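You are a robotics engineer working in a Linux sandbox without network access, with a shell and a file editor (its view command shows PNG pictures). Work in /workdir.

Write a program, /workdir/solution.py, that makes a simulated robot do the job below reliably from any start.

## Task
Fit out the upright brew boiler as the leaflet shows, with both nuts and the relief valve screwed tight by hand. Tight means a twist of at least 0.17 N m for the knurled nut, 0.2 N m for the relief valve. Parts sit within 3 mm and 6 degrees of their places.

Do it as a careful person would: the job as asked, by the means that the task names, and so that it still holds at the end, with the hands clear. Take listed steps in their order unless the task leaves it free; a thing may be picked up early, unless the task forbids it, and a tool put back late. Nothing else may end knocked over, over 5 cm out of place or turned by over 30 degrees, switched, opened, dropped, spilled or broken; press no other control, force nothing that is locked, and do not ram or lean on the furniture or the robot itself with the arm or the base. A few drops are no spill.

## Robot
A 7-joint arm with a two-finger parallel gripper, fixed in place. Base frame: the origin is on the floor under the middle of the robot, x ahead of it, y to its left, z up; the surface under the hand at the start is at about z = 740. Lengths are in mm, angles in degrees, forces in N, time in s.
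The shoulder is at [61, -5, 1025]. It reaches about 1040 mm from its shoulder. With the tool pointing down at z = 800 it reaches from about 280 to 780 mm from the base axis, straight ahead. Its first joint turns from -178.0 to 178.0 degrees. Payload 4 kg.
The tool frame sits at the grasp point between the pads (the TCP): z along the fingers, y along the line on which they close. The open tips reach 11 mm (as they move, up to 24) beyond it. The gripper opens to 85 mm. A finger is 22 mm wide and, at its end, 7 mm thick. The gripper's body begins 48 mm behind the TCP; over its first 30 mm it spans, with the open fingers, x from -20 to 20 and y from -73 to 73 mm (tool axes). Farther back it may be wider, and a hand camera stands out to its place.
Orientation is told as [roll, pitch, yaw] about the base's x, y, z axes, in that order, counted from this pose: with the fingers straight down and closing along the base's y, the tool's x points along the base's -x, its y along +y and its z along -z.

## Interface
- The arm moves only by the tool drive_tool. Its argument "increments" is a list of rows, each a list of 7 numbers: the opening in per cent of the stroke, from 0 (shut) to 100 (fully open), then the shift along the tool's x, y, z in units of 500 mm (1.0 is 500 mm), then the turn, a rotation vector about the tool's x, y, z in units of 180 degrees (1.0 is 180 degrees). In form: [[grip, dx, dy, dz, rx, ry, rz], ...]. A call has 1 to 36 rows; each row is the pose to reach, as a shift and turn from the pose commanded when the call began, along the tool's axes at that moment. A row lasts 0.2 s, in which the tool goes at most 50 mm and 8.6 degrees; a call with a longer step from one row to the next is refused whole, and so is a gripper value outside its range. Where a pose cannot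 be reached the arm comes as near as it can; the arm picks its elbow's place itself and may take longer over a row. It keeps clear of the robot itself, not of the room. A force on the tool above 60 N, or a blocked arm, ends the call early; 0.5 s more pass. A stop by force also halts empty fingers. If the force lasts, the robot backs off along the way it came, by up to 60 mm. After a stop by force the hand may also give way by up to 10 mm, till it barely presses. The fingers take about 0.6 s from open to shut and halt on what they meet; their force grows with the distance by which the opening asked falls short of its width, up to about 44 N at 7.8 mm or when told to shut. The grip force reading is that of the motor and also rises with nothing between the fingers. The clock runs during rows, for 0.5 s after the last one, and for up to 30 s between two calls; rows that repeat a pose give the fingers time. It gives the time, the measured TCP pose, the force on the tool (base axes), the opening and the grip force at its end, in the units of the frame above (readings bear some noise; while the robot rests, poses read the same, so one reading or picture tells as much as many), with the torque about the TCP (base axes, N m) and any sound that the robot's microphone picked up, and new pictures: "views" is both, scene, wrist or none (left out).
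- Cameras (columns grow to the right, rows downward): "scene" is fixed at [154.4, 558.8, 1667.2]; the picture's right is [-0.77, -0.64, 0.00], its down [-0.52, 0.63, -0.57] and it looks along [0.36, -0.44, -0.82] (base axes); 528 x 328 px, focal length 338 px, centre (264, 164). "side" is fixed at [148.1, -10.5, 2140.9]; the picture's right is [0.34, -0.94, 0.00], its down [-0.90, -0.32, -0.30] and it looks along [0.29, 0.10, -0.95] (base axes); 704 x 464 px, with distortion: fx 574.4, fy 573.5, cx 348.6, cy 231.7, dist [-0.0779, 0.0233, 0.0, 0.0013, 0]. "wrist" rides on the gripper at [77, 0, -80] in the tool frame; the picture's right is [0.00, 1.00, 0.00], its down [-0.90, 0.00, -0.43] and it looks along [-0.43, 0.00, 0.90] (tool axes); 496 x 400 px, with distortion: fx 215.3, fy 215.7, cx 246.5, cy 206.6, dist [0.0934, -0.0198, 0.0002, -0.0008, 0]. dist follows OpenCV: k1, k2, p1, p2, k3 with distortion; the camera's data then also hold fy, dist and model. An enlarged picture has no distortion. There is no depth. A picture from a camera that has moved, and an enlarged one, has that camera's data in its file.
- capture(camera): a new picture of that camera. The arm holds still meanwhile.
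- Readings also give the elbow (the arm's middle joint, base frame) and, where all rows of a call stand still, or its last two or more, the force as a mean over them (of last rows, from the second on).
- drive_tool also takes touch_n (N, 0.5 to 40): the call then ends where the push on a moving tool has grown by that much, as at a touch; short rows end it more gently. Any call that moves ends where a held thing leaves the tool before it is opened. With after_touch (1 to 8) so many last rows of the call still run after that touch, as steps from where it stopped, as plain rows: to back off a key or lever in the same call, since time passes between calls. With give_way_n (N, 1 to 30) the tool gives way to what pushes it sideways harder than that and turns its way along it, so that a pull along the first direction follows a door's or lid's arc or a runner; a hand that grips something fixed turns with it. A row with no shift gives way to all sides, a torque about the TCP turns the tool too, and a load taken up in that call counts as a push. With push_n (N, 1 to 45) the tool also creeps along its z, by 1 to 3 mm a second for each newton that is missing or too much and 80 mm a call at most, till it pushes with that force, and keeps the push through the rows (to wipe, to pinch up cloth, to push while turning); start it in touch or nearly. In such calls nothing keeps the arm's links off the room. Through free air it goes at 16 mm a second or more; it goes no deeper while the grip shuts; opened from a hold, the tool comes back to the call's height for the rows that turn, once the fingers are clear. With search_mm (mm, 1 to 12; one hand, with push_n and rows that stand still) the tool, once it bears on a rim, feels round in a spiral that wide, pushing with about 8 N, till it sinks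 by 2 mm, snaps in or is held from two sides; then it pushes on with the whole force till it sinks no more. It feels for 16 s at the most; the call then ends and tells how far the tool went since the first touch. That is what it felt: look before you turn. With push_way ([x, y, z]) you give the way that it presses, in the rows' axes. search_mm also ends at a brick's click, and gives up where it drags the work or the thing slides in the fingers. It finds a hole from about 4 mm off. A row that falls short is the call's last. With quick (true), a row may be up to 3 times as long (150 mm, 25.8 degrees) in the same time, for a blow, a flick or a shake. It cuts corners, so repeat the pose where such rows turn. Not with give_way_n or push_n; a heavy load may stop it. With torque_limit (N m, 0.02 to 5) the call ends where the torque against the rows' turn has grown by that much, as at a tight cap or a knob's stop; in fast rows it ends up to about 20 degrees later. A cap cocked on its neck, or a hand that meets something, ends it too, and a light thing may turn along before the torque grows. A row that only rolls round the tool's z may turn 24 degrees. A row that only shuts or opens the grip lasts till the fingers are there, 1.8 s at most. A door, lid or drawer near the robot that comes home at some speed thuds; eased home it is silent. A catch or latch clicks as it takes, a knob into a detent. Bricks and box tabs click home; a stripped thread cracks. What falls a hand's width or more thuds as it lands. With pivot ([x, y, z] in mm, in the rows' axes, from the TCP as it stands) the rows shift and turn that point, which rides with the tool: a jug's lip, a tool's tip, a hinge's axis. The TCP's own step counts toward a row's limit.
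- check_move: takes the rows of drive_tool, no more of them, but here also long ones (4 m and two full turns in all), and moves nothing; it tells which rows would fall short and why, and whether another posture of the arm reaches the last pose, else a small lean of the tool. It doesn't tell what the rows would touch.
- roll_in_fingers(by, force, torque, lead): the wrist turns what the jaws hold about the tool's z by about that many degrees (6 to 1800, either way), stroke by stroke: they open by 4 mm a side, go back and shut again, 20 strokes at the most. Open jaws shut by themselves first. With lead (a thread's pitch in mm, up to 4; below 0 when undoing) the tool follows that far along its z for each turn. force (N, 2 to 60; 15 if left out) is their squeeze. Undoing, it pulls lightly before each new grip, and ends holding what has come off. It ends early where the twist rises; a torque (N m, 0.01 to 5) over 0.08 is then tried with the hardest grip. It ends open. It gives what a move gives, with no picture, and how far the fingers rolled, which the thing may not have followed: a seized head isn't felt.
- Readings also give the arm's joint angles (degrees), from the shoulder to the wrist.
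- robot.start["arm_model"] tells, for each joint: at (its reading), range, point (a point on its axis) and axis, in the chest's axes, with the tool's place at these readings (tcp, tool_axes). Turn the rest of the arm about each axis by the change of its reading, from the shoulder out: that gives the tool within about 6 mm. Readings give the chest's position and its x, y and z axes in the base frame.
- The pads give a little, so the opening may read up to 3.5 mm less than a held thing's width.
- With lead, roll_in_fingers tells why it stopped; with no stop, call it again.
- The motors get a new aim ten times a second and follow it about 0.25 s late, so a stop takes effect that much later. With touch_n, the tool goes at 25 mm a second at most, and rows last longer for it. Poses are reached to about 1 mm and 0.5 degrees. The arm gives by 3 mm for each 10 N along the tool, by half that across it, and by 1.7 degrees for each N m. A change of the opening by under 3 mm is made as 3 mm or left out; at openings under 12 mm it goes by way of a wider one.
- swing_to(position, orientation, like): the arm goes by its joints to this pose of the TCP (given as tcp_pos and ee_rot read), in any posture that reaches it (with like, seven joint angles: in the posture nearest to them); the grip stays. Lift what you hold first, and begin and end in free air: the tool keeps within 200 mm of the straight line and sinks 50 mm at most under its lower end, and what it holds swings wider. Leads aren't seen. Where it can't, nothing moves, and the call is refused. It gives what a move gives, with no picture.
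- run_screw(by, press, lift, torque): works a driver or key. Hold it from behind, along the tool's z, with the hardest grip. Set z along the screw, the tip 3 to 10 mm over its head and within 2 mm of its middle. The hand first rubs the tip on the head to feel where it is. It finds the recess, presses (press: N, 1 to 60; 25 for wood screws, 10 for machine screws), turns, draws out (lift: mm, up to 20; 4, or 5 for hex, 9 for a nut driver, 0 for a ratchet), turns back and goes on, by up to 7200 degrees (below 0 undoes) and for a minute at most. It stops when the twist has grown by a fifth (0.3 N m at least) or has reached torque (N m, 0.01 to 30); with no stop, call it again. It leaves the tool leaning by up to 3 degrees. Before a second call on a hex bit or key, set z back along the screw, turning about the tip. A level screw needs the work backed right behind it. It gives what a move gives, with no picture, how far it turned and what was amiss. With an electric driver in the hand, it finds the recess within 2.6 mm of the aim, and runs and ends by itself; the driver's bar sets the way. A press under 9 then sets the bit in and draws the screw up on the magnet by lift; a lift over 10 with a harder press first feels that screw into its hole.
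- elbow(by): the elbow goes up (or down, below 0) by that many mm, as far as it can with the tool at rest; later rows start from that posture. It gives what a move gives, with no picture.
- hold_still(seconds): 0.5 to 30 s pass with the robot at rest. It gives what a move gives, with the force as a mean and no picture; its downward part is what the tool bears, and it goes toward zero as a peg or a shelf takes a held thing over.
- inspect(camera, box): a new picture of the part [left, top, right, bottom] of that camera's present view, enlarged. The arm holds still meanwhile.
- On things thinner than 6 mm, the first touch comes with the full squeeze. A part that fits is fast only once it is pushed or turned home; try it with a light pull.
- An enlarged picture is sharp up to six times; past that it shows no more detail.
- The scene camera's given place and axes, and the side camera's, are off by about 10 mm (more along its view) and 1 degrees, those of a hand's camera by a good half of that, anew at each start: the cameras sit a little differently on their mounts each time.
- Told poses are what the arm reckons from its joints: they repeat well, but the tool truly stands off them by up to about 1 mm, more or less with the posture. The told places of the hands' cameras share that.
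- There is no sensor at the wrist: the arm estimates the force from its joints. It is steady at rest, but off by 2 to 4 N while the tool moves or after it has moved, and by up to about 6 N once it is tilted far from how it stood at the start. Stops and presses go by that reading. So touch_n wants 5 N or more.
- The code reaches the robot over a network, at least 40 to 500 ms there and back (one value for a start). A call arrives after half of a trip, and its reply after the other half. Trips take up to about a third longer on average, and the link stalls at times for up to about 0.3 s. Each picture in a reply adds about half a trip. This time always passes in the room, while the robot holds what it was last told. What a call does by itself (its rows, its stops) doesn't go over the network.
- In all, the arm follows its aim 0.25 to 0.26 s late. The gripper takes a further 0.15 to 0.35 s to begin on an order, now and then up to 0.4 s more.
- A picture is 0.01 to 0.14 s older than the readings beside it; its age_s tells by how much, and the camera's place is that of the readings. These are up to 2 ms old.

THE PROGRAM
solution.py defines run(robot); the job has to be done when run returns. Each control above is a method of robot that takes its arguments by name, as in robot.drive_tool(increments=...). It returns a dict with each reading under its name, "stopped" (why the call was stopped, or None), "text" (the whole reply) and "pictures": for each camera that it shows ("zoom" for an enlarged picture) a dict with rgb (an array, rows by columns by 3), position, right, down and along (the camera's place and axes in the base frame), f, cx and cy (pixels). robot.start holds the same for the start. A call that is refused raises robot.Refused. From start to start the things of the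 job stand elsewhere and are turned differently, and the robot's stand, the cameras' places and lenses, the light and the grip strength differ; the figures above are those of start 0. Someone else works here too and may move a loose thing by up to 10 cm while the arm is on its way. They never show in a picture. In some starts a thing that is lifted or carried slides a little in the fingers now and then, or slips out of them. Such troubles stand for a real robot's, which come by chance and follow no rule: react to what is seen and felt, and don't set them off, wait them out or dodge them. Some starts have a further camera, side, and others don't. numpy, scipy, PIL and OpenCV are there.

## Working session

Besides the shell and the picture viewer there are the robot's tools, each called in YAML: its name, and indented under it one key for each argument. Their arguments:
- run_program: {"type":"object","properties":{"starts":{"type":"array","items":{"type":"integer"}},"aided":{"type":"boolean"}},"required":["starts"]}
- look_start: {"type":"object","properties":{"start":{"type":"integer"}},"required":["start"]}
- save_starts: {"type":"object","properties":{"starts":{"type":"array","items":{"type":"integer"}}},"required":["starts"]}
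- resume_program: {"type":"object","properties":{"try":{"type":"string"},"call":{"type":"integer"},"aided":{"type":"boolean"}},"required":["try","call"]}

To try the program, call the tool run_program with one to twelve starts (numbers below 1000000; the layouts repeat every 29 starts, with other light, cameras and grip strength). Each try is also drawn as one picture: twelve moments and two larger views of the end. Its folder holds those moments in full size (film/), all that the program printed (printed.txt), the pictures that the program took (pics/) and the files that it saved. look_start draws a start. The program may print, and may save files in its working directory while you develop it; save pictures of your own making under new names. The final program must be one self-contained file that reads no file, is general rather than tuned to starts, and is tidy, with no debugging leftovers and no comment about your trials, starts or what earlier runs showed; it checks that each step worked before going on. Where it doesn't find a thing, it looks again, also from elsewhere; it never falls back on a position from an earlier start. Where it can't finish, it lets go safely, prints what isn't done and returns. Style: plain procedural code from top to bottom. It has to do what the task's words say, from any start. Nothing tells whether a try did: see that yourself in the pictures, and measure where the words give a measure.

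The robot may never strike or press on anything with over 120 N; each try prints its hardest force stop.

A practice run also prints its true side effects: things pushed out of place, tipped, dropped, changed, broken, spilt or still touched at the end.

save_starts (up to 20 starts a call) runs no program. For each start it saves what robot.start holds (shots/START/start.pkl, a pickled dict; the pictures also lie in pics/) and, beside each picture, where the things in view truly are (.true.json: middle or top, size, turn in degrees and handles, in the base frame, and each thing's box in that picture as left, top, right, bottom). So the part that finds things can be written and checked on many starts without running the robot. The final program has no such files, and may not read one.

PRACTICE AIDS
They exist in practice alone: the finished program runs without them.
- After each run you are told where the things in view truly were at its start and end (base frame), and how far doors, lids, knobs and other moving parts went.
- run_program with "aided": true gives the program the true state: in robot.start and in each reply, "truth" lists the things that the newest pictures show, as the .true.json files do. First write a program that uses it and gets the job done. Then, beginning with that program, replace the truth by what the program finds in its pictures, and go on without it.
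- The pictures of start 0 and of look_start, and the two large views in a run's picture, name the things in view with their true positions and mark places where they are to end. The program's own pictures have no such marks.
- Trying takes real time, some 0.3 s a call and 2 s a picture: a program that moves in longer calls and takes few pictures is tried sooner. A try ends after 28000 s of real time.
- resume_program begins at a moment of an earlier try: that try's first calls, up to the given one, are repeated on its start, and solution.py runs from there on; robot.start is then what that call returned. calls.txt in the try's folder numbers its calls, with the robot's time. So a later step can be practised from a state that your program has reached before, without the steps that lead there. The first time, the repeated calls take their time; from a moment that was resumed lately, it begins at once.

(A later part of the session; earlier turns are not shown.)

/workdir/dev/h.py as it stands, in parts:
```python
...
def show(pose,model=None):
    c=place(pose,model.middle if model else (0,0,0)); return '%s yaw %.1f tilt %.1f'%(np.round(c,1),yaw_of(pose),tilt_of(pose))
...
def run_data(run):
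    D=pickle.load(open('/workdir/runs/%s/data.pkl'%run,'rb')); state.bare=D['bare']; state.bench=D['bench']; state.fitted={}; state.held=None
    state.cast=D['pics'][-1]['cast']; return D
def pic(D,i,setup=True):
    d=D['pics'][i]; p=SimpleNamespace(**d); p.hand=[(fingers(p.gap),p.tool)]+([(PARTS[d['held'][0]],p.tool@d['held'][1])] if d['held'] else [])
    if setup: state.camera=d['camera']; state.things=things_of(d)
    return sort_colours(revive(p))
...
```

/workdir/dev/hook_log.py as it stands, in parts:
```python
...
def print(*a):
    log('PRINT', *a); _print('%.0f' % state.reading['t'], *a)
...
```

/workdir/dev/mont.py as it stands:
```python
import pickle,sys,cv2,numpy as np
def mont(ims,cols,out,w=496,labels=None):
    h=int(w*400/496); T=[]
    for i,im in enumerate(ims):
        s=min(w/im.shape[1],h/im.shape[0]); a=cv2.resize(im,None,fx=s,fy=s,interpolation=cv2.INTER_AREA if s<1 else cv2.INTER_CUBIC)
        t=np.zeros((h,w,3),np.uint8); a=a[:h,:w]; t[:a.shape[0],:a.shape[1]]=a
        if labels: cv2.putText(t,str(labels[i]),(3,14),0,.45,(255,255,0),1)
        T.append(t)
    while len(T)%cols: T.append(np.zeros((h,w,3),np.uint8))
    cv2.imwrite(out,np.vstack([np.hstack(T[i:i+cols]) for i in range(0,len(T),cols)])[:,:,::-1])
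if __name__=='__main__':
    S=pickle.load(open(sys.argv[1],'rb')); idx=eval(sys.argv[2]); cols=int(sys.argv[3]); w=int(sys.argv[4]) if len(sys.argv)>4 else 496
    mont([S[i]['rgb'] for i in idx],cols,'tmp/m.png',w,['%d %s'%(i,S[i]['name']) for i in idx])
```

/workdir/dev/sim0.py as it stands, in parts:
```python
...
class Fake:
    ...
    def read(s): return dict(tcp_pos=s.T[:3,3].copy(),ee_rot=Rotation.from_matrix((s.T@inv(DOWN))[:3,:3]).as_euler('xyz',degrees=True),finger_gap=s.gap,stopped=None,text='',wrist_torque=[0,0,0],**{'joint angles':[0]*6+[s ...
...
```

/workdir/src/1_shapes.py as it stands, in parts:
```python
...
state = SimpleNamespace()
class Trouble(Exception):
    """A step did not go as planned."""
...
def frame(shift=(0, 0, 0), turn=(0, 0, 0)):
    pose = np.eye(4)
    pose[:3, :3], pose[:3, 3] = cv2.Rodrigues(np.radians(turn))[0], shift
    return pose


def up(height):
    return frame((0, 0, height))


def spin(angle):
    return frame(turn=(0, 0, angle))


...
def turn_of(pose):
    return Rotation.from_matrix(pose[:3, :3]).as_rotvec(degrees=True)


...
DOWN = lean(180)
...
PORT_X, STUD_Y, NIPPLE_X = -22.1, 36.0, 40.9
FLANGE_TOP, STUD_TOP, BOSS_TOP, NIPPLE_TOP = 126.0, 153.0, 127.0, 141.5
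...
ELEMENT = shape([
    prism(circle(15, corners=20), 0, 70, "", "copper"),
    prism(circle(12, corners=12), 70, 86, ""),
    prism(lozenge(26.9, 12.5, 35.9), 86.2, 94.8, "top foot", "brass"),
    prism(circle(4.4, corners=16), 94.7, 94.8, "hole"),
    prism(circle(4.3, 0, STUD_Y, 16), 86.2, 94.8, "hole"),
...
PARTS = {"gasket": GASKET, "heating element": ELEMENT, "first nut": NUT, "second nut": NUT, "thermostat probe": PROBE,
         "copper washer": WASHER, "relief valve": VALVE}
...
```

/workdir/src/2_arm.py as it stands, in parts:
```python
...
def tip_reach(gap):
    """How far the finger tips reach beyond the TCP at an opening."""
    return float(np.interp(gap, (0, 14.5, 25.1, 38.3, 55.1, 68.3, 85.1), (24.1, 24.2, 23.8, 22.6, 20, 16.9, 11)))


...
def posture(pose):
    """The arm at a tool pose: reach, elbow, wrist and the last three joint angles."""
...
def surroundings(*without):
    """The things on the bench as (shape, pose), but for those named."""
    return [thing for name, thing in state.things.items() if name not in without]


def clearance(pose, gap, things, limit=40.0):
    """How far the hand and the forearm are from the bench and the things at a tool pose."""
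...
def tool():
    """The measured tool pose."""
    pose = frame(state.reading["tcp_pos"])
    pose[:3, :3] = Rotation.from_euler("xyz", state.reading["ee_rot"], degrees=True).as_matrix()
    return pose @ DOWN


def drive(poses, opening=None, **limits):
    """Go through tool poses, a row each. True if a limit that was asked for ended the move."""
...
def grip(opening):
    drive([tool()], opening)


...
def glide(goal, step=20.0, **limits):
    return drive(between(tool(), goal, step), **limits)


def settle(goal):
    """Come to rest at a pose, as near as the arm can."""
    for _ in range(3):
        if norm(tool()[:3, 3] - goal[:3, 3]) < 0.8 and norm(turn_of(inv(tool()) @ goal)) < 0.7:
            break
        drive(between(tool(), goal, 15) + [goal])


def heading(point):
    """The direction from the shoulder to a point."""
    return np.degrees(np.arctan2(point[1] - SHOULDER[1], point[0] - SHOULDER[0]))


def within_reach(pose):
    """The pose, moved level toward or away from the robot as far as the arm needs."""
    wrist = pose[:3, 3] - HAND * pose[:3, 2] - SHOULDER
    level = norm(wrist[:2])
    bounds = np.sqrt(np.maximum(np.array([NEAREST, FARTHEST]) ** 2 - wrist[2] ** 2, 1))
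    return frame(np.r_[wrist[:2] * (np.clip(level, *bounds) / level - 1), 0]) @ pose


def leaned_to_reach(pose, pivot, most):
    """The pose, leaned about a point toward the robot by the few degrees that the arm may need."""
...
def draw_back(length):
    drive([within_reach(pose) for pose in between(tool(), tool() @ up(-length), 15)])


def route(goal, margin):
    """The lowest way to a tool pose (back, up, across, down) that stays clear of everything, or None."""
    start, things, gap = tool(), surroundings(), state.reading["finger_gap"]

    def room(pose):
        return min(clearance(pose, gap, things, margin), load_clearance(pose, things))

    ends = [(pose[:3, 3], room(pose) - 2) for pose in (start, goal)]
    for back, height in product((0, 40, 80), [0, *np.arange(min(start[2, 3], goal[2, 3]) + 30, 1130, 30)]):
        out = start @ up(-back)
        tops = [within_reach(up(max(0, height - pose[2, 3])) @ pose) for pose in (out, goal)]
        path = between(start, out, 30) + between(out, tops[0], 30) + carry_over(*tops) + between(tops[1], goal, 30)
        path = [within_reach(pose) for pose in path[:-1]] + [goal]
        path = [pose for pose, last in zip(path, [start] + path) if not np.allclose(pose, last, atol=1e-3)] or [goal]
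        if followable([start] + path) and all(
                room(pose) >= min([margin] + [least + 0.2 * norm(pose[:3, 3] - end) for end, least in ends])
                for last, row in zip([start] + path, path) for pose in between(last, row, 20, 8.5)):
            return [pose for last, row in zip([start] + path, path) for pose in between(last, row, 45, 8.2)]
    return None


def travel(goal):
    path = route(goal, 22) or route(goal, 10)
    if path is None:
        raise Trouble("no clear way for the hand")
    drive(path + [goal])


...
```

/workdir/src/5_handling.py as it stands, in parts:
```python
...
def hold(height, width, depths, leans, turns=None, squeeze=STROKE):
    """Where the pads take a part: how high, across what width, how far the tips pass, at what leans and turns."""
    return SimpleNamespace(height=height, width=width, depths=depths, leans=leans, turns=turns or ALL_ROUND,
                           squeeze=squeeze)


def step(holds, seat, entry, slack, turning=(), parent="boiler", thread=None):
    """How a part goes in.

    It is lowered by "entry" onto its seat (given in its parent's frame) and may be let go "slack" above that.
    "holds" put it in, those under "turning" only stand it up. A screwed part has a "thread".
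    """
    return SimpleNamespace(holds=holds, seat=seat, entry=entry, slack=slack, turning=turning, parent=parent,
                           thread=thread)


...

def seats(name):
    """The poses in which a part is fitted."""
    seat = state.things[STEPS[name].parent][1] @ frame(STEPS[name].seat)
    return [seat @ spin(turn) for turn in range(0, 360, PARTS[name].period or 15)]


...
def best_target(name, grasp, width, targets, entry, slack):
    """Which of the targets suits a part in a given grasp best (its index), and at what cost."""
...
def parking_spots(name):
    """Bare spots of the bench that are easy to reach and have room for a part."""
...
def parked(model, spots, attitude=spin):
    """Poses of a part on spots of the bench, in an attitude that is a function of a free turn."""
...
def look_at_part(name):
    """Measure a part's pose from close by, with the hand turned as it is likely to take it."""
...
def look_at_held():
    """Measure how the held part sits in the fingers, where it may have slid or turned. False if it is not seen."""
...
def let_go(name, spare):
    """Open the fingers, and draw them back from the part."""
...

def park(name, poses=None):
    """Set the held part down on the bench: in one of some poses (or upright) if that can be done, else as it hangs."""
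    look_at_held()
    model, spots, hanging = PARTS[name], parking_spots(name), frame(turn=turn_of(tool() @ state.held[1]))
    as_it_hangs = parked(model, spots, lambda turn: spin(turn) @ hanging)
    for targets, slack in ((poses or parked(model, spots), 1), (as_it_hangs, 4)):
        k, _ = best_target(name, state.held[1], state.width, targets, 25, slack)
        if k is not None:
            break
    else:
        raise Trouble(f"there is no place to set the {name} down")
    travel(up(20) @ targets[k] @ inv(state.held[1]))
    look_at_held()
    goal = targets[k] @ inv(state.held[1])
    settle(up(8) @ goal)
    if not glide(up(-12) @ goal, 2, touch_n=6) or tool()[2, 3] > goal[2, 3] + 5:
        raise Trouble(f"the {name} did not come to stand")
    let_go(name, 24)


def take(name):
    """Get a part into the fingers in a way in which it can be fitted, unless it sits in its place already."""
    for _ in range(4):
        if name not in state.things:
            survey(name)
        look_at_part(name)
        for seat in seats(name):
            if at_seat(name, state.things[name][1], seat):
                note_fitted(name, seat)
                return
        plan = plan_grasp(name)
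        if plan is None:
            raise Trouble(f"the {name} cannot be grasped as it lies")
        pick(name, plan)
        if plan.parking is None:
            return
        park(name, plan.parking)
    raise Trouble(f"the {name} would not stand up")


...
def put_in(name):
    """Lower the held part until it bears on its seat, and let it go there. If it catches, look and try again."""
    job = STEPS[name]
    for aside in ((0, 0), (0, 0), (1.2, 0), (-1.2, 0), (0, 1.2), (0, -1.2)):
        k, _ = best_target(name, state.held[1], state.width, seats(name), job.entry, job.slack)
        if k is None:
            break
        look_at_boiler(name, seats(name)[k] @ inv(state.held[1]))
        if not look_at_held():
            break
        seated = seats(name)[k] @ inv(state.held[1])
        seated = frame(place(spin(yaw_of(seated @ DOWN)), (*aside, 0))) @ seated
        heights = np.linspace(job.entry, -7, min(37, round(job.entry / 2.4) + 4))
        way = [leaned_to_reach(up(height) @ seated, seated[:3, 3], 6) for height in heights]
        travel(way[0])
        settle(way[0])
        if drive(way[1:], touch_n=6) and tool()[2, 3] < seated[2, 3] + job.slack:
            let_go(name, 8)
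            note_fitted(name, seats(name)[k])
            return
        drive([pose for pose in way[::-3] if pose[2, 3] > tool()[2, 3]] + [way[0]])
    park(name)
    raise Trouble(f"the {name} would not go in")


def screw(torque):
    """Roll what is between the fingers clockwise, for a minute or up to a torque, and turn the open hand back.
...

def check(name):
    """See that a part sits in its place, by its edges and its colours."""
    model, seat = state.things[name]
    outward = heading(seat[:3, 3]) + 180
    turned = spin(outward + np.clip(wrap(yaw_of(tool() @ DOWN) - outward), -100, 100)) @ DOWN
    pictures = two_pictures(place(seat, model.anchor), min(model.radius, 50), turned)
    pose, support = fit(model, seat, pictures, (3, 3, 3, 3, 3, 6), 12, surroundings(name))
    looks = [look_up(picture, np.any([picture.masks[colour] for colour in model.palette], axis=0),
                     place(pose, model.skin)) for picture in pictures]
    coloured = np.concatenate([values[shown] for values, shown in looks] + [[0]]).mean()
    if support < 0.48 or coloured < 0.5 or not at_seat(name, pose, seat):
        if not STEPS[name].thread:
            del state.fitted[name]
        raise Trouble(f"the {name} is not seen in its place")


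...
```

View /workdir/tmp/m.png

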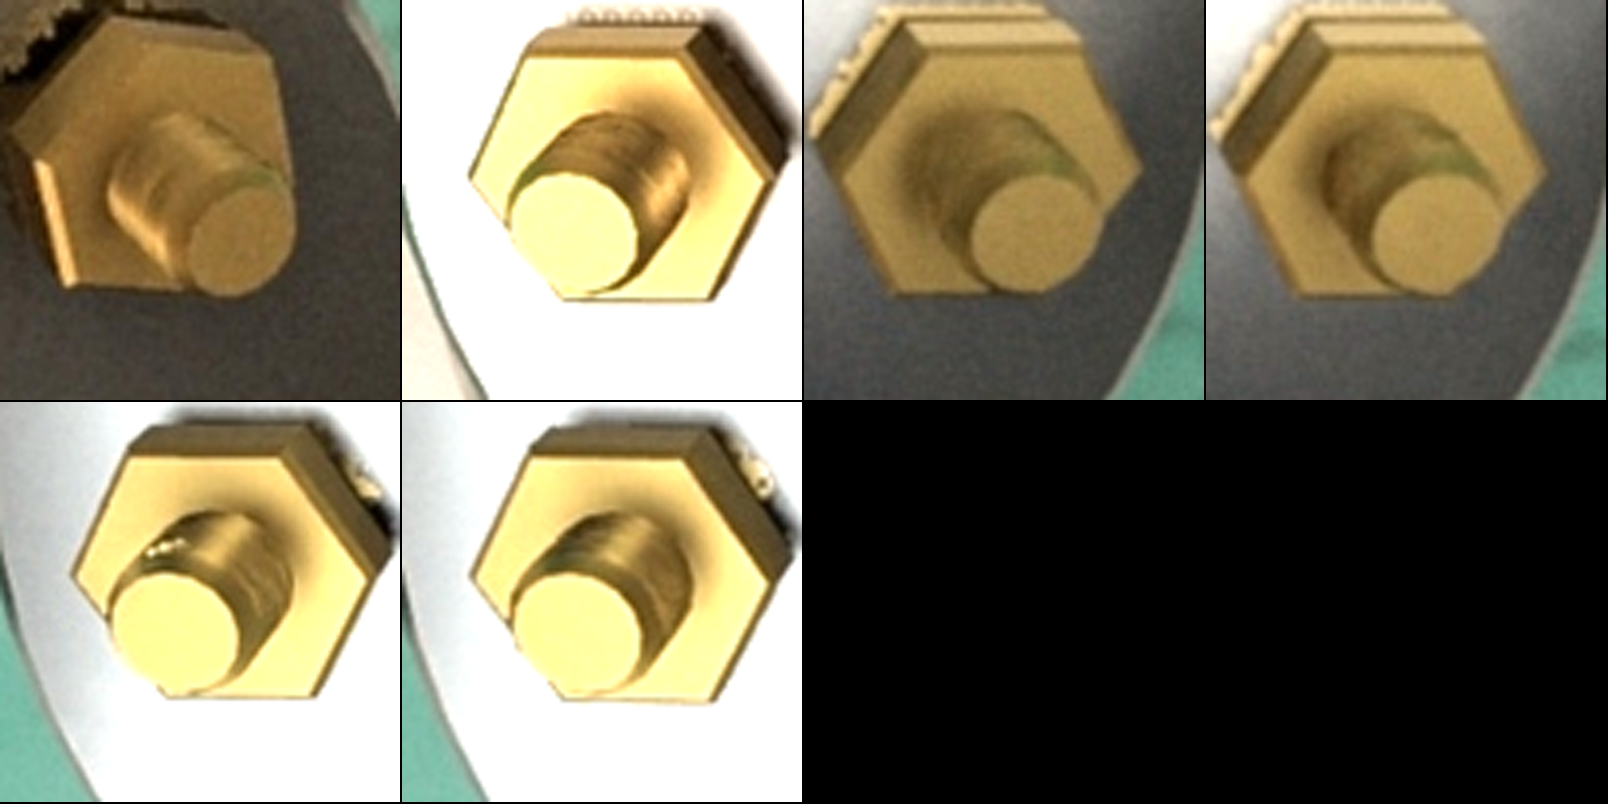

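```bash
cd /workdir; grep -n "no clear way" -B16 -A8 runs/018_start19/log.txt | cut -c1-230; cat dev/sim0.py; cat dev/e4.py; cat dev/rl.sh dev/lg.sh
```

```text
171- 203.8 #103       . drive n=3 g=0.0  -> [555.7, 114.0, 808.7] [18.2, -7.3, 29.5] gap 32.5 F [2.5, 0.9, -3.3] T [-0.1, 0.27, 0.14] q [   6   44    8   92  -33   52 -127]  
172- 205.2 #103     > park heating element
173- 205.2 #104       snap 35
174- 205.2 #104       held moved True [-0.6  0.4 -0.2] [ 0.   0.2 -0.1] world [554.4 117.5 797.6] yaw -134.1 tilt 82.9 truth [([557.0, 119.0, 797.0], -88.0, 83)]
175- 205.2 #105       . drive n=36 g=0.0  -> [540.5, 504.0, 860.2] [-52.2, 54.6, -128.0] gap 32.5 F [4.6, -4.0, 0.3] T [-0.41, -0.12, 0.4] q [ -2  87 -70  63   1  49  65]  
176- 214.4 #106       . drive n=7 g=0.0  -> [546.9, 541.5, 815.4] [0.2, 74.5, -70.7] gap 32.5 F [3.6, -1.0, -0.6] T [-0.5, -0.13, 0.46] q [  2  98 -78  54   9  50  96]  
177- 216.6 #107       snap 36
178- 216.6 #107       held moved True [ 0.  -0.   0.5] [ 0.  -0.1 -0.1] world [543.  552.8 813. ] yaw 138.9 tilt 0.4 truth [([544.0, 552.0, 810.0], 139.0, 0)]
179- 216.6 #108       . drive n=2 g=0.0  -> [547.9, 540.0, 804.9] [-1.3, 74.7, -72.2] gap 32.5 F [3.6, -2.0, -0.9] T [-0.39, -0.29, 0.31] q [  2 100 -78  53   9  51  97]  
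180- 218.9 #109       . drive n=2 g=0.0  -> [547.7, 541.4, 805.0] [-0.4, 75.0, -71.2] gap 32.5 F [3.9, -1.5, 0.6] T [-0.54, -0.35, 0.29] q [  2 100 -79  53   9  51  97]  
181- 220.1 #110       . drive n=2 g=0.0  -> [548.5, 540.3, 803.9] [-0.4, 74.9, -71.8] gap 32.5 F [2.3, -0.2, -1.4] T [-0.31, -0.09, 0.25] q [  2 100 -79  54   9  50  97]  
182- 221.3 #111       . drive n=10 g=0.0 {'touch_n': 6} -> [548.2, 540.6, 795.6] [-0.3, 74.9, -71.6] gap 32.5 F [3.5, -1.1, 1.7] T [-0.61, -0.11, 0.45] q [  2 101 -79  53   9  50  98] stopped in row 8: the force on the tool change
183- 223.6 #112       . drive n=1 g=40.5  -> [548.2, 540.6, 795.9] [-0.3, 74.9, -71.1] gap 40.9 F [3.4, -3.0, 2.9] T [-0.32, -0.13, 0.3] q [  2 101 -79  52   9  51  98]  
184- 225.0 #113       . drive n=1 g=56.5  -> [548.2, 540.6, 795.6] [-0.3, 74.9, -71.2] gap 56.7 F [3.4, -3.0, 2.9] T [-0.31, -0.12, 0.3] q [  2 101 -79  52   9  51  98]  
185- 226.6 #114       . drive n=4 g=56.5  -> [562.5, 498.6, 807.7] [-0.3, 74.9, -71.1] gap 56.7 F [4.4, -3.0, 4.6] T [-0.4, -0.07, 0.44] q [ -2  99 -78  54   9  54  98]  
186- 228.2 #114     < plan_grasp heating element parking None slant 12 goal [542.5 549.8 842.6] spare 12 flat 0 cpu 0.1
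187: 228.2 #114   PRINT Trouble with the heating element: no clear way for the hand.
188- 228.2 #114   > recover 
189- 228.2 #115     . drive n=1 g=66.7  -> [562.7, 498.3, 807.6] [-0.3, 74.9, -71.2] gap 66.7 F [4.2, -3.3, 4.1] T [-0.27, -0.03, 0.35] q [ -2  99 -78  54   9  54  98]  
190- 230.3 #116     . drive n=5 g=66.7  -> [562.9, 498.6, 867.6] [-0.4, 74.9, -71.3] gap 66.7 F [3.6, -0.4, 4.1] T [-0.59, -0.24, 0.46] q [ -3  94 -78  57   7  54  93]  
191- 232.1 #116   > survey heating element
192- 232.1 #117     . drive n=1 g=85.0  -> [562.9, 498.6, 867.9] [-0.3, 74.9, -71.2] gap 85.2 F [3.7, -0.6, 4.1] T [-0.6, -0.25, 0.46] q [ -3  94 -78  57   7  54  93]  
193- 233.7 #118     . drive n=29 g=85.0  -> [487.8, -219.2, 1072.7] [0.1, -0.3, -84.3] gap 85.2 F [1.6, -0.5, 0.7] T [0.08, 0.31, 0.0] q [-61  38 -68  70  35  93  96]  
194- 240.3 #119     snap 37
195- 240.3 #120     . drive n=6 g=85.0  -> [489.1, -49.8, 1069.5] [-0.3, 0.1, -77.2] gap 85.2 F [0.8, -0.7, 3.2] T [0.19, 0.1, 0.06] q [-48  32 -72  80  31  89  81]  
# planner-only dry run on the saved layouts, with a kinematic stand-in for the robot
exec(open('/workdir/dev/h.py').read())
import json,traceback
class Fake:
    Refused=type('Refused',(Exception,),{})
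    def __init__(s): s.T=frame((450,100,1080),(0,0,-90))@DOWN; s.t=0; s.gap=85.; s.q7=posture(s.T).roll
    def read(s): return dict(tcp_pos=s.T[:3,3].copy(),ee_rot=Rotation.from_matrix((s.T@inv(DOWN))[:3,:3]).as_euler('xyz',degrees=True),finger_gap=s.gap,stopped=None,text='',wrist_torque=[0,0,0],**{'joint angles':[0]*6+[s.q7]})
    def drive_tool(s,increments,**k):
        T0=s.T; last=T0
        for r in increments:
            T=T0@frame(np.array(r[1:4])*500,np.array(r[4:])*180); d=inv(last)@T; w=turn_of(d)
            assert norm(d[:3,3])<=50 and (norm(w)<=8.6 or (norm(w[:2])<.01 and abs(w[2])<=24)),(d[:3,3],w)
            a=posture(T); s.q7+=wrap(a.roll-s.q7); assert abs(s.q7)<176 and 255<a.reach<728,(s.q7,a.reach); last=T; s.t+=.2
        who=[f.name for f in traceback.extract_stack()]; s.T=up(12 if 'park' in who else 7)@last if k.get('touch_n')==6 else up(5)@last if FLAT[0] and k.get('touch_n')==8 else last; s.t+=.7; s.gap=max(increments[-1][0]*.85,s.width); r=s.read()
        if k.get('touch_n')==6: r['stopped']='asked'
        return r
    def roll_in_fingers(s,**k):
        s.calls+=1; a=250 if s.calls<2 else 20; s.T=s.T@frame((0,0,3),(0,0,a)); s.q7-=a; assert abs(s.q7)<175,s.q7; s.gap=s.width+11; r=s.read(); r['fingers rolled']=a
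        if s.calls==2: r['stopped']='asked'; L.append('[%.1f]'%tilt_of(s.T@DOWN))
        return r
def layout(s):
    T={}
    for f in glob.glob('/workdir/shots/%d/pics/*.true.json'%s):
        d=json.load(open(f))
        if isinstance(d,dict): d=d.get('things') or d.get('truth') or list(d.values())[0]
        for t in d: T[(t['name'],tuple(t['centre']))]=t
    return list(T.values())
snap=snap_at=lambda *a:SimpleNamespace(gap=55,tool=tool()); sort_colours=lambda p:p; explain=lambda *a:None; look_at_held=lambda:True; FLAT=[0]; track_boiler=lambda *a:True
locate=lambda m,sp,p,th,g:(g,1); fit=lambda m,p,*a,**k:(p,1)
_pick=pick
def pick(name,plan):
    FLAT[0]=plan.flat; R.width=plan.hold.width-.5; _pick(name,plan)
    g=inv(state.held[1]); L.append('%s(a%.0f s%.0f)'%(name.split()[-1][:4]+'*'*(plan.spare<12),tilt_of(g@DOWN),tilt_of(plan.goal@DOWN)))
def scene(s,rng):
    L=layout(s); g=lambda n:[t for t in L if n in t['name']]; th={}
    b=g('boiler')[0]; th['boiler']=BOILER,tpose(b)
    if rng.random()<FLIP: th['boiler']=BOILER,tpose(b)@spin(rng.uniform(0,360))
    th['leaflet']=LEAFLET,frame((b['centre'][0]+233,b['centre'][1]+rng.uniform(-80,80),TABLE),(0,0,-88))@frame((0,-96,0))@LEAFLET_SLOPE
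    if distance([th['leaflet']],np.linspace(np.r_[g('element')[0]['centre'][:2],740],np.r_[g('element')[0]['centre'][:2],840],9))<50: del th['leaflet']
    p,k=g('probe')[0],g('gasket')[0]
    th['board 1']=BOARD_KINDS[0][0],tpose(p)@frame((50,-45,0)); th['board 2']=BOARD_KINDS[1][0],tpose(k)@frame((45,-45,0))
    th['gasket']=GASKET,tpose(k)@up(16); th['thermostat probe']=PROBE,tpose(p)@up(12.4); th['copper washer']=WASHER,tpose(g('washer')[0])@up(16)
    for n,t in [('heating element',g('element')[0]),('relief valve',g('valve')[0]),('first nut',g('nut')[0]),('second nut',g('nut')[1])]:
        m=PARTS[n]; mid=np.array([0,0,50.5]) if m is ELEMENT else m.middle; opts=[]
        for a in rng.permutation(72)*5 if t['tilt'] else [t['yaw']]:
            P=frame(t['centre'],(0,0,a))@lean(t['tilt'])@spin(rng.choice([66,114]) if m is ELEMENT and t['tilt'] else 0)@frame(-mid)
            opts.append((min(-1.5,distance(list(th.values()),place(P,m.corners))),P))
        th[n]=m,max(opts,key=lambda o:o[0])[1]
    return th
_travel=travel
def travel(goal):
    global GOAL
    GOAL=goal; _travel(goal)
GOAL=None
seed=int(sys.argv[2]) if len(sys.argv)>2 else 0; FLIP=.0 if seed==0 else 1
for s in eval(sys.argv[1]):
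    rng=np.random.default_rng(s+100*seed); R=Fake(); R.width=0; L=[]; t0=time.time()
    vars(state).update(robot=R,reading=R.read(),camera=CAMERA,opening=85.,held=None,width=0,things=scene(s,rng),fitted={})
    b=state.things['boiler'][1]; state.bare=(GROUND[...,0]>b[0,3]-280)&(GROUND[...,0]<b[0,3]+135)&(abs(GROUND[...,1]-b[1,3]-60)<540)
    for n,z in (('boiler',(180,150)),('board 1',(175,195)),('board 2',(175,195))): state.bare&=~within(state.things[n][1],z)
    try:
        keep=dict(state.things); state.things={}; state.cast=0
        for rows in ((490, 600, 0), (640, 430, 70), (400, 680, -60))[:1+2*(seed==7)]: sweep(*rows)
        state.things={'boiler':keep['boiler']}; calibrate([]); state.things=keep
        for name in STEPS:
            take(name); put_in(name)
            if STEPS[name].thread:
                R.width=STEPS[name].thread.width; R.calls=0; tighten(name); R.width=0
            m,seat=state.things[name]; o=heading(seat[:3,3])+180; two_pictures(place(seat,m.anchor),min(m.radius,50),spin(o+np.clip(wrap(yaw_of(tool()@DOWN)-o),-100,100))@DOWN)
    except (Trouble,AssertionError) as e: L.append('FAIL %s %r @%s'%(name,e,[f.name for f in traceback.extract_tb(e.__traceback__)][1:]))
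    pickle.dump((state.things,state.bare,R.T,GOAL,state.held,R.gap),open('tmp/fail%d.pkl'%s,'wb'))
    print(s,'%.0fs cpu %.0f'%(R.t,time.time()-t0),' '.join(L),flush=True)

def vy(w):
    t = state.robot.capture(camera='wrist').get('truth') or []
    return [x['yaw'] for x in t if (w in x['name'] or 'boiler' in x['name']) and x['centre'][2] > 800]
def tighten(name):
    thread, sp = STEPS[name].thread, state.things[name][1]; seat = sp[:3, 3]; w = name.split()[-1]; R = state.robot
    def at(h, yaw, width=thread.width):
        tips = seat + (0, 0, h)
        return leaned_to_reach(frame(tips, (0, 0, yaw)) @ DOWN @ up(-tip_reach(width)), tips + (0, 0, 4), 10)
    start = at(thread.tips, heading(seat) + 270)
    grip(thread.width + 9)
    travel(within_reach(start @ up(-25))); settle(start); print('placed', vy(w), 'seat yaw', yaw_of(sp))
    total = 0
    for k in range(6):
        settle(start); grip(thread.width - 3); r = screw(0.07); total += r[0]
        print(r, vy(w))
        if r[1] and total > (2100 if w == 'nut' else 1390): break
    def nip(h, rate, n):
        p = at(h, heading(seat) + 270); settle(p); grip(0); g = state.reading['gripper_force'], state.reading['finger_gap']
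        drive([tool() @ spin(rate * k) for k in range(1, n + 1)]); T = state.reading['wrist_torque'][2]; grip(thread.width + 9)
        print('nip', h, rate, n, g, T, vy(w))
    nip(thread.tips, 2, 12); nip(thread.tips, 2, 12); nip(thread.tips, 8, 6); nip(thread.tips, 8, 6)
    h = 2 if w == 'nut' else 25
    nip(h, 8, 6); nip(h, 8, 6); nip(h, 20, 4); nip(h, 20, 4)
    if w == 'valve':
        y = heading(seat) + 230; y += wrap(yaw_of(sp) - y, 60); grip(38)
        for a, b in ((2, 0), (2, 4), (6, 4), (10, 4)):
            p = at(10, y - a, 25); settle(p); grip(0); g = state.reading['gripper_force'], state.reading['finger_gap'], state.reading['ee_rot'][2], vy(w)
            drive([tool() @ spin(b * k / 3) for k in range(1, 4)]); T = state.reading['wrist_torque'][2], state.reading['finger_gap']; grip(38)
            print('hex', a, b, g, T, vy(w))
    draw_back(50)
def _run(robot):
    vars(state).update(robot=robot, reading=robot.start, calibrated=False, cast=None, opening=STROKE, held=None, width=0, things={}, fitted={})
    unwind(); note_camera()
    for name in ('gasket', 'heating element', 'first nut', 'copper washer', 'relief valve'): install(name)
#!/bin/bash
for r in "$@"; do echo "== $r"; grep -E "roll_in|  grip |PRINT|> tighten" runs/$r/log.txt | sed -E "s/\{'by': 1080, 'force': 15, 'torque': ([0-9.]{3,5})[0-9]*, 'lead': 1\} \[[^]]*\] \[[^]]*\] \[[^]]*\] F \[[^]]*\]/\1/; s/the twist at the wrist rose to the torque asked for/STOP/; s/\.0//g; s/ +/ /g" | cut -c1-200; done
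#!/bin/bash
# lg.sh run from-pattern [n]: compact log
sed -n "/$2/,\$p" runs/$1/log.txt | sed -E 's/\. drive //; s/the torque grew.*/TQ/; s/stopped in //; s/the force on the tool changed.*/TOUCH/; s/ T \[[^]]*\]//; s/ q \[[^]]*\]//' | head -${3:-60} | cut -c1-${4:-210}
```

```bash
cd /workdir; cat > dev/r1.py <<'E'
exec(open('/workdir/dev/h.py').read())
D=run_data('018_start19'); p=pic(D,36)
state.things['heating element']=ELEMENT,frame((543,552.8,740),(0,0,138.9))
state.reading=dict(tcp_pos=[562.5,498.6,807.7],ee_rot=[-0.3,74.9,-71.1],finger_gap=56.7); state.opening=56.5
state.fitted={'gasket':np.eye(4)}
for n,(m,w) in state.things.items(): print(n,show(w,m))
G=[]
def travel(g): G.append(g); raise KeyError
try: look_at_part('heating element')
except KeyError: pass
g=G[0]; print(show(g), vars(posture(g))); print(vars(posture(tool())))
_f=followable
def followable(p):
    r=_f(p); things=surroundings(); c=[clearance(q,56.7,things,22) for q in p]
    print(r,len(p),np.round([min(c),np.argmin(c)],1),np.round(c[:6],1)); return r
print(route(g,10) is None)
E
python3 dev/r1.py
```

```text
boiler [733.8 106.8 815.6] yaw -22.7 tilt 0.2
gasket [713.2 115.4 867.1] yaw -22.7 tilt 0.2
board 1 [660.3 309.6 748. ] yaw -90.0 tilt 0.0
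board 2 [ 682.5 -218.1  790. ] yaw -125.7 tilt 0.0
leaflet [977.9  79.9 871.4] yaw -88.0 tilt 55.0
thermostat probe [ 749.  -203.2  786.4] yaw -13.0 tilt 3.2
relief valve [ 633.9 -146.3  760.4] yaw -83.1 tilt 92.8
first nut [480.4 283.1 746. ] yaw -3.9 tilt 0.0
second nut [567.2 437.6 746. ] yaw 125.3 tilt 0.0
copper washer [701.1 268.9 755.6] yaw 3.1 tilt 0.0
heating element [543.  552.8 794. ] yaw 138.9 tilt 0.0
[464.9 463.3 920.1] yaw -131.1 tilt 168.0 {'reach': np.float64(585.3592505639184), 'elbow': array([ 234.05,  199.1 , 1352.32]), 'wrist': array([ 422.6 ,  414.78, 1222.8 ]), 'swivel': np.float64(0.015407988320744512), 'bend': np.float64(53.67104109269424), 'roll': np.float64(0.06752716377293531)}
{'reach': np.float64(653.0758637054457), 'elbow': array([ 448.31,  139.87, 1107.01]), 'wrist': array([660.82, 216.43, 888.33]), 'swivel': np.float64(79.43072242296653), 'bend': np.float64(79.13772237181706), 'roll': np.float64(132.9045579126228)}
True 23 [10.4  2. ] [14.2 14.2 10.4 22.  22.  22. ]
False
```

```bash
cd /workdir; cat >> dev/r1.py <<'E'
print('--- margin 22'); print(route(g,22) is None)
print('--- pert')
state.things['heating element']=ELEMENT,frame((543.5,551.5,741),(0,0,138.9))
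print(route(g,10) is None)
E
python3 dev/r1.py | tail -70
```

```text
--- margin 22
True 23 [10.4  2. ] [14.2 14.2 10.4 22.  22.  22. ]
True 24 [-1.7  4. ] [14.2  5.7  7.8  2.3 -1.7  2.5]
True 24 [-2.6  5. ] [14.2  7.8 20.7 11.8  2.4 -2.6]
True 25 [5.8 1. ] [14.2  5.8 11.7 22.  22.  22. ]
True 26 [7.8 1. ] [14.2  7.8 20.7 22.  22.  22. ]
True 27 [7.8 1. ] [14.2  7.8 20.7 22.  22.  22. ]
True 29 [7.8 1. ] [14.2  7.8 20.7 22.  22.  22. ]
True 30 [7.8 1. ] [14.2  7.8 20.7 22.  22.  22. ]
True 33 [6.9 1. ] [14.2  6.9 15.6 22.  22.  22. ]
True 33 [7.8 1. ] [14.2  7.8 20.7 22.  22.  22. ]
True 35 [7.8 1. ] [14.2  7.8 20.7 22.  22.  22. ]
True 25 [-1.5  2. ] [14.2  8.1 -1.5 19.8 22.  22. ]
True 26 [-1.5  2. ] [14.2  8.1 -1.5 13.  22.  22. ]
True 26 [-1.5  2. ] [14.2  8.1 -1.5 15.4 22.  22. ]
True 27 [-1.5  2. ] [14.2  8.1 -1.5 16.2 22.  22. ]
True 29 [-1.5  2. ] [14.2  8.1 -1.5 16.7 22.  22. ]
True 30 [-1.5  2. ] [14.2  8.1 -1.5 16.9 22.  22. ]
True 32 [-1.5  2. ] [14.2  8.1 -1.5 17.1 22.  22. ]
True 33 [-1.5  2. ] [14.2  8.1 -1.5 17.2 22.  22. ]
True 35 [-1.5  2. ] [14.2  8.1 -1.5 17.3 22.  22. ]
True 36 [-1.5  2. ] [14.2  8.1 -1.5 17.4 22.  22. ]
True 38 [-1.5  2. ] [14.2  8.1 -1.5 17.5 22.  22. ]
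True 27 [-9.7  3. ] [14.2  4.4 -5.  -9.7  7.  22. ]
True 28 [-9.7  3. ] [14.2  4.4 -5.  -9.7 -5.1 12.1]
True 28 [-9.7  3. ] [14.2  4.4 -5.  -9.7  1.6 16.7]
True 29 [-9.7  3. ] [14.2  4.4 -5.  -9.7  4.1 22. ]
True 30 [-9.7  3. ] [14.2  4.4 -5.  -9.7  5.4 22. ]
True 32 [-9.7  3. ] [14.2  4.4 -5.  -9.7  6.1 22. ]
True 33 [-9.7  3. ] [14.2  4.4 -5.  -9.7  6.7 22. ]
True 35 [-9.7  3. ] [14.2  4.4 -5.  -9.7  7.  22. ]
True 36 [-9.7  3. ] [14.2  4.4 -5.  -9.7  7.3 22. ]
True 38 [-9.7  3. ] [14.2  4.4 -5.  -9.7  7.5 22. ]
True 39 [-9.7  3. ] [14.2  4.4 -5.  -9.7  7.7 22. ]
True
--- pert
True 23 [9. 2.] [14.6 12.9  9.  22.  22.  22. ]
True 24 [-0.7  4. ] [14.6  4.4  6.3  0.9 -0.7  2.4]
True 24 [-3.2  5. ] [14.6  6.3 19.1 10.1  0.9 -3.2]
True 25 [4.4 1. ] [14.6  4.4 10.1 22.  22.  22. ]
True 26 [6.3 1. ] [14.6  6.3 19.1 22.  22.  22. ]
True 27 [6.3 1. ] [14.6  6.3 19.1 22.  22.  22. ]
True 29 [6.3 1. ] [14.6  6.3 19.1 22.  22.  22. ]
True 30 [6.3 1. ] [14.6  6.3 19.1 22.  22.  22. ]
True 33 [5.3 1. ] [14.6  5.3 13.9 22.  22.  22. ]
True 33 [6.3 1. ] [14.6  6.3 19.1 22.  22.  22. ]
True 35 [6.3 1. ] [14.6  6.3 19.1 22.  22.  22. ]
True 25 [-1.5  2. ] [14.6  8.1 -1.5 19.8 22.  22. ]
True 26 [-1.5  2. ] [14.6  8.1 -1.5 13.  22.  22. ]
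True 26 [-1.5  2. ] [14.6  8.1 -1.5 15.4 22.  22. ]
True 27 [-1.5  2. ] [14.6  8.1 -1.5 16.2 22.  22. ]
True 29 [-1.5  2. ] [14.6  8.1 -1.5 16.7 22.  22. ]
True 30 [-1.5  2. ] [14.6  8.1 -1.5 16.9 22.  22. ]
True 32 [-1.5  2. ] [14.6  8.1 -1.5 17.1 22.  22. ]
True 33 [-1.5  2. ] [14.6  8.1 -1.5 17.2 22.  22. ]
True 35 [-1.5  2. ] [14.6  8.1 -1.5 17.3 22.  22. ]
True 36 [-1.5  2. ] [14.6  8.1 -1.5 17.4 22.  22. ]
True 38 [-1.5  2. ] [14.6  8.1 -1.5 17.5 22.  22. ]
True 27 [-9.7  3. ] [14.6  4.4 -5.  -9.7  7.  22. ]
True 28 [-9.7  3. ] [14.6  4.4 -5.  -9.7 -5.1 12.1]
True 28 [-9.7  3. ] [14.6  4.4 -5.  -9.7  1.6 16.7]
True 29 [-9.7  3. ] [14.6  4.4 -5.  -9.7  4.1 22. ]
True 30 [-9.7  3. ] [14.6  4.4 -5.  -9.7  5.4 22. ]
True 32 [-9.7  3. ] [14.6  4.4 -5.  -9.7  6.1 22. ]
True 33 [-9.7  3. ] [14.6  4.4 -5.  -9.7  6.7 22. ]
True 35 [-9.7  3. ] [14.6  4.4 -5.  -9.7  7.  22. ]
True 36 [-9.7  3. ] [14.6  4.4 -5.  -9.7  7.3 22. ]
True 38 [-9.7  3. ] [14.6  4.4 -5.  -9.7  7.5 22. ]
True 39 [-9.7  3. ] [14.6  4.4 -5.  -9.7  7.7 22. ]
True
```

```bash
cd /workdir; python3 - <<'E'
import re
def sub(f,a,b):
    s=open(f).read(); assert s.count(a)==1,(f,a,s.count(a)); open(f,'w').write(s.replace(a,b))
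f='src/2_arm.py'
sub(f,'''def route(goal, margin):
    """The lowest way to a tool pose (back, up, across, down) that stays clear of everything, or None."""
''','''def route(goal, margin, end_margin):
    """The lowest way to a tool pose (back, up, across, down) that stays clear of everything, or None.

    Toward its ends the margin shrinks, to what room there is and at least to "end_margin".
    """
''')
sub(f,'''    ends = [(pose[:3, 3], room(pose) - 2) for pose in (start, goal)]
''','''    ends = [(pose[:3, 3], min(room(pose) - 2, end_margin)) for pose in (start, goal)]
''')
sub(f,'''[least + 0.2 * norm(pose[:3, 3] - end) for end, least in ends])''','''[least + margin * norm(pose[:3, 3] - end) / 110 for end, least in ends])''')
sub(f,'''route(goal, 22) or route(goal, 10)''','''route(goal, 22, 22) or route(goal, 10, 10) or route(goal, 10, 2)''')
f='src/5_handling.py'
s=open(f).read()
a=s.index('def step(holds'); b=s.index('def seats(name)')
s=s[:a]+'''def step(holds, seat, heights, turning=(), parent="boiler", thread=None):
    """How a part goes in.

    Its seat is given in its parent's frame. Of the three heights over that seat, it is lowered from the first,
    it is safely on or in below the second, and the fingers need room down to the third.
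    "holds" put it in, those under "turning" only stand it up. A screwed part has a "thread".
    """
    entry, caught, slack = heights
    return SimpleNamespace(holds=holds, seat=seat, entry=entry, caught=caught, slack=slack, turning=turning,
                           parent=parent, thread=thread)


ATTEMPTS = 6
WEAK_GRIP = 30
SMALL_LEANS = (0, 6, -6, 12, -12, 18, -18)
ACROSS = {90: 0, 270: 0, 70: 0.8, 110: 0.8, 250: 0.8, 290: 0.8}
ALL_ROUND = dict.fromkeys(range(0, 360, 15), 0)
NUT_HOLDS = [hold(6, 24, (4, 2), SMALL_LEANS + (28, -28))]
NUT_TURNING = [hold(6, 24, (4, 8), (45, -45))]
ELEMENT_TURNING = [hold(height, 32.5, (11, 7), (-50, -62, -75, -90, -105, 75, 90, 105)) for height in (52, 40)]
VALVE_TURNING = [hold(35, 23, (8, 5, 3.5), (-45, -60, -75, -90, -105, 60, 75, 90, 105))]

# Where a screwed part is turned: the height of the tips over its seat and its width, on its round and its hexagon.
NUT_THREAD = SimpleNamespace(torque=0.17, round=(5, 24), hexagon=None)
VALVE_THREAD = SimpleNamespace(torque=0.2, round=(36, 23), hexagon=(12, 29))

STEPS = {
    "gasket": step([hold(1.4, 54, (3.4, 2, 0.8), SMALL_LEANS, ACROSS, 3)], (PORT_X, 0, FLANGE_TOP), (33, 16, 4.5)),
    "heating element": step([hold(90.5, 54, (7, 4, 1), SMALL_LEANS, ACROSS)], (PORT_X, 0, 43.2), (92, 7, 5),
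                            ELEMENT_TURNING),
    "first nut": step(NUT_HOLDS, (PORT_X, STUD_Y, 138), (20, 10, 9), NUT_TURNING, thread=NUT_THREAD),
    "second nut": step(NUT_HOLDS, (PORT_X, -STUD_Y, 138), (20, 10, 9), NUT_TURNING, thread=NUT_THREAD),
    "thermostat probe": step([hold(60, 13.8, (8, 4), SMALL_LEANS + (-45, -60))], (0, 0, 50.5), (50, 6, 3),
                             parent="heating element"),
    "copper washer": step([hold(1.1, 24, (3.1, 2, 0.6), SMALL_LEANS, squeeze=3)], (NIPPLE_X, 0, 127.7), (20, 10, 4.5)),
    "relief valve": step([hold(35, 23, (10, 7), SMALL_LEANS)], (NIPPLE_X, 0, 129), (18, 9.5, 9), VALVE_TURNING,
                         thread=VALVE_THREAD)}


'''+s[b:]
a=s.index('def park(name'); b=s.index('def take(name)')
s=s[:a]+'''def park(name, poses=None):
    """Set the held part down on the bench: in one of some poses (or upright) if that can be done, else anyhow."""
    look_at_held()
    model, spots = PARTS[name], parking_spots(name)
    choices = [(poses or parked(model, spots), 1)]
    for hand, slack in ((tool(), 4), (DOWN, 7)):
        hanging = frame(turn=turn_of(hand @ state.held[1]))
        choices.append((parked(model, spots, lambda turn: spin(turn) @ hanging), slack))
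    for targets, slack in choices:
        k, _ = best_target(name, state.held[1], state.width, targets, 25, slack)
        if k is not None:
            break
    else:
        raise Trouble(f"there is no place to set the {name} down")
    travel(up(20) @ targets[k] @ inv(state.held[1]))
    look_at_held()
    goal = targets[k] @ inv(state.held[1])
    settle(up(8) @ goal)
    if not glide(up(-12) @ goal, 2, touch_n=6) or tool()[2, 3] > goal[2, 3] + slack + 4:
        raise Trouble(f"the {name} did not come to stand")
    let_go(name, 24)


'''+s[b:]
s=s.replace('seated[2, 3] + job.slack:','seated[2, 3] + job.caught:')
a=s.index('def tighten(name)'); b=s.index('def check(name)')
s=s[:a]+'''def turning_pose(name, height, width):
    """The tool's pose for turning a screwed part, with the tips at a height over its seat."""
    tips = seats(name)[0][:3, 3] + (0, 0, height)
    pose = frame(tips, (0, 0, heading(tips) + 270)) @ DOWN @ up(-tip_reach(width))
    return leaned_to_reach(pose, tips + (0, 0, 4), 10)


def nip(name, height, width):
    """Give a tight part a last turn with the hardest grip, in which the fingers slip. Return that grip's force."""
    grip(width + 9)
    settle(turning_pose(name, height, width))
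    grip(0)
    force = state.reading["gripper_force"]
    drive([tool() @ spin(angle) for angle in range(8, 65, 8)])
    grip(width + 9)
    return force


def tighten(name):
    """Screw a part down until, taken afresh, it stands more than the torque that it needs and hardly turns.

    The margin over that torque shrinks from one go to the next, for the fingers may slip before it.
    The hand eases off at such a stop, so nips follow: on a hexagon too, if there is one and the grip is weak.
    """
    thread = STEPS[name].thread
    start, width = turning_pose(name, *thread.round), thread.round[1]
    grip(width + 9)
    travel(within_reach(start @ up(-25)))
    for margin in (0.06, 0.06, 0.06, 0.035, 0.035, 0.02, 0.01):
        settle(start)
        grip(width - 3)
        if abs(state.reading["finger_gap"] - width) > 2:
            del state.fitted[name]
            raise Trouble(f"the {name} is not on its thread")
        rolled, tight = screw(thread.torque + margin)
        if tight and rolled < 90:
            break
    else:
        raise Trouble(f"the {name} does not get tight")
    weak = nip(name, *thread.round) < WEAK_GRIP
    nip(name, *(thread.hexagon if weak and thread.hexagon else thread.round))
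    settle(start)
    draw_back(30)


'''+s[b:]
open(f,'w').write(s)
E
sed -i 's/finger_gap=s.gap,stopped=None/finger_gap=s.gap,gripper_force=22,stopped=None/; s/R.width=STEPS\[name\].thread.width/R.width=STEPS[name].thread.round[1]/' dev/sim0.py
(python3 dev/sim0.py "range(0,10)" > tmp/a.txt 2>&1 &) ; python3 dev/sim0.py "range(10,20)"; sleep 10; cat tmp/a.txt
```

```text
10 394s cpu 6 gask(a18 s18) elem(a75 s12) elem(a0 s0) nut(a0 s0) [0.0] nut(a0 s0) [0.0] prob(a0 s0) wash(a0 s0) valv(a60 s33) valv(a12 s12) [0.0]
11 362s cpu 5 gask(a0 s0) elem(a0 s0) nut(a0 s0) [0.0] nut(a0 s28) [0.0] prob(a0 s0) wash(a12 s12) valv(a60 s33) valv(a18 s18) [5.0]
12 372s cpu 12 gask(a0 s0) elem(a0 s0) nut(a0 s0) [0.0] nut(a0 s0) [0.0] prob(a0 s0) wash(a0 s0) valv(a90 s3) valv(a60 s33) valv(a0 s0) [0.0]
13 341s cpu 5 gask(a0 s0) elem(a12 s12) nut(a0 s0) [0.0] nut(a0 s0) [0.0] prob(a0 s0) wash(a0 s0) valv(a60 s33) valv(a0 s0) [0.0]
14 353s cpu 7 gask(a0 s0) elem(a0 s0) nut(a0 s0) [0.0] nut(a28 s9) [0.0] prob(a0 s0) wash(a0 s0) valv(a75 s18) valv(a6 s6) [0.0]
15 378s cpu 11 gask(a0 s0) elem(a18 s18) nut(a0 s0) [0.0] nut(a28 s12) [0.0] prob(a0 s0) wash(a0 s0) valv(a105 s12) valv(a75 s18) valv(a0 s0) [0.0]
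16 352s cpu 5 gask(a0 s0) elem(a0 s0) nut(a0 s0) [0.0] nut(a0 s0) [0.0] prob(a0 s0) wash(a0 s0) valv(a60 s16) valv(a0 s0) [0.0]
17 351s cpu 5 gask(a0 s0) elem(a0 s0) nut(a0 s0) [0.0] nut(a0 s0) [0.0] prob(a0 s0) wash(a0 s0) valv(a60 s33) valv(a0 s0) [0.0]
18 356s cpu 6 gask(a0 s0) elem(a0 s0) nut(a0 s0) [0.0] nut(a0 s0) [0.0] prob(a0 s0) wash(a0 s0) valv(a75 s18) valv(a0 s0) [0.0]
19 359s cpu 7 gask(a12 s12) elem(a6 s6) nut(a6 s6) [0.0] nut(a0 s0) [0.0] prob(a6 s6) wash(a12 s12) valv(a75 s18) valv(a18 s18) [4.2]
0 375s cpu 15 gask(a0 s0) elem(a0 s0) nut(a0 s0) [0.0] nut(a0 s0) [0.0] prob(a0 s0) wash(a0 s0) valv(a105 s12) valv(a75 s18) valv(a12 s12) [0.0]
1 344s cpu 5 gask(a6 s6) elem(a0 s0) nut(a0 s0) [0.0] nut(a0 s0) [0.0] prob(a0 s0) wash(a0 s0) valv(a60 s33) valv(a0 s0) [0.0]
2 369s cpu 5 gask(a0 s0) elem(a0 s0) nut(a0 s0) [0.0] nut(a0 s0) [0.0] prob(a0 s0) wash(a0 s0) valv(a60 s33) valv(a0 s0) [0.0]
3 376s cpu 12 gask(a18 s18) elem(a0 s0) nut(a0 s0) [0.0] nut(a0 s0) [0.0] prob(a0 s0) wash(a6 s6) valv(a90 s3) valv(a60 s33) valv(a0 s0) [0.0]
4 364s cpu 4 gask(a18 s18) elem(a0 s0) nut(a0 s0) [0.0] nut(a0 s0) [0.0] prob(a0 s0) wash(a6 s6) valv(a60 s14) valv(a0 s0) [0.0]
5 362s cpu 7 gask(a0 s0) elem(a0 s0) nut(a12 s12) [0.0] nut(a0 s0) [0.0] prob(a6 s6) wash(a0 s0) valv(a60 s33) valv(a18 s18) [0.0]
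6 369s cpu 14 gask(a0 s0) elem(a0 s0) nut(a0 s0) [0.0] nut(a0 s0) [0.0] prob(a12 s12) wash(a6 s6) valv(a90 s12) valv(a60 s33) valv(a6 s6) [0.0]
7 349s cpu 5 gask(a0 s0) elem(a0 s0) nut(a0 s0) [0.0] nut(a0 s0) [0.0] prob(a0 s0) wash(a0 s0) valv(a45 s33) valv(a0 s0) [0.0]
8 354s cpu 7 gask(a0 s0) elem(a0 s0) nut(a28 s5) [0.0] nut(a0 s0) [0.0] prob(a0 s0) wash(a0 s0) valv(a60 s33) valv(a0 s0) [0.0]
```

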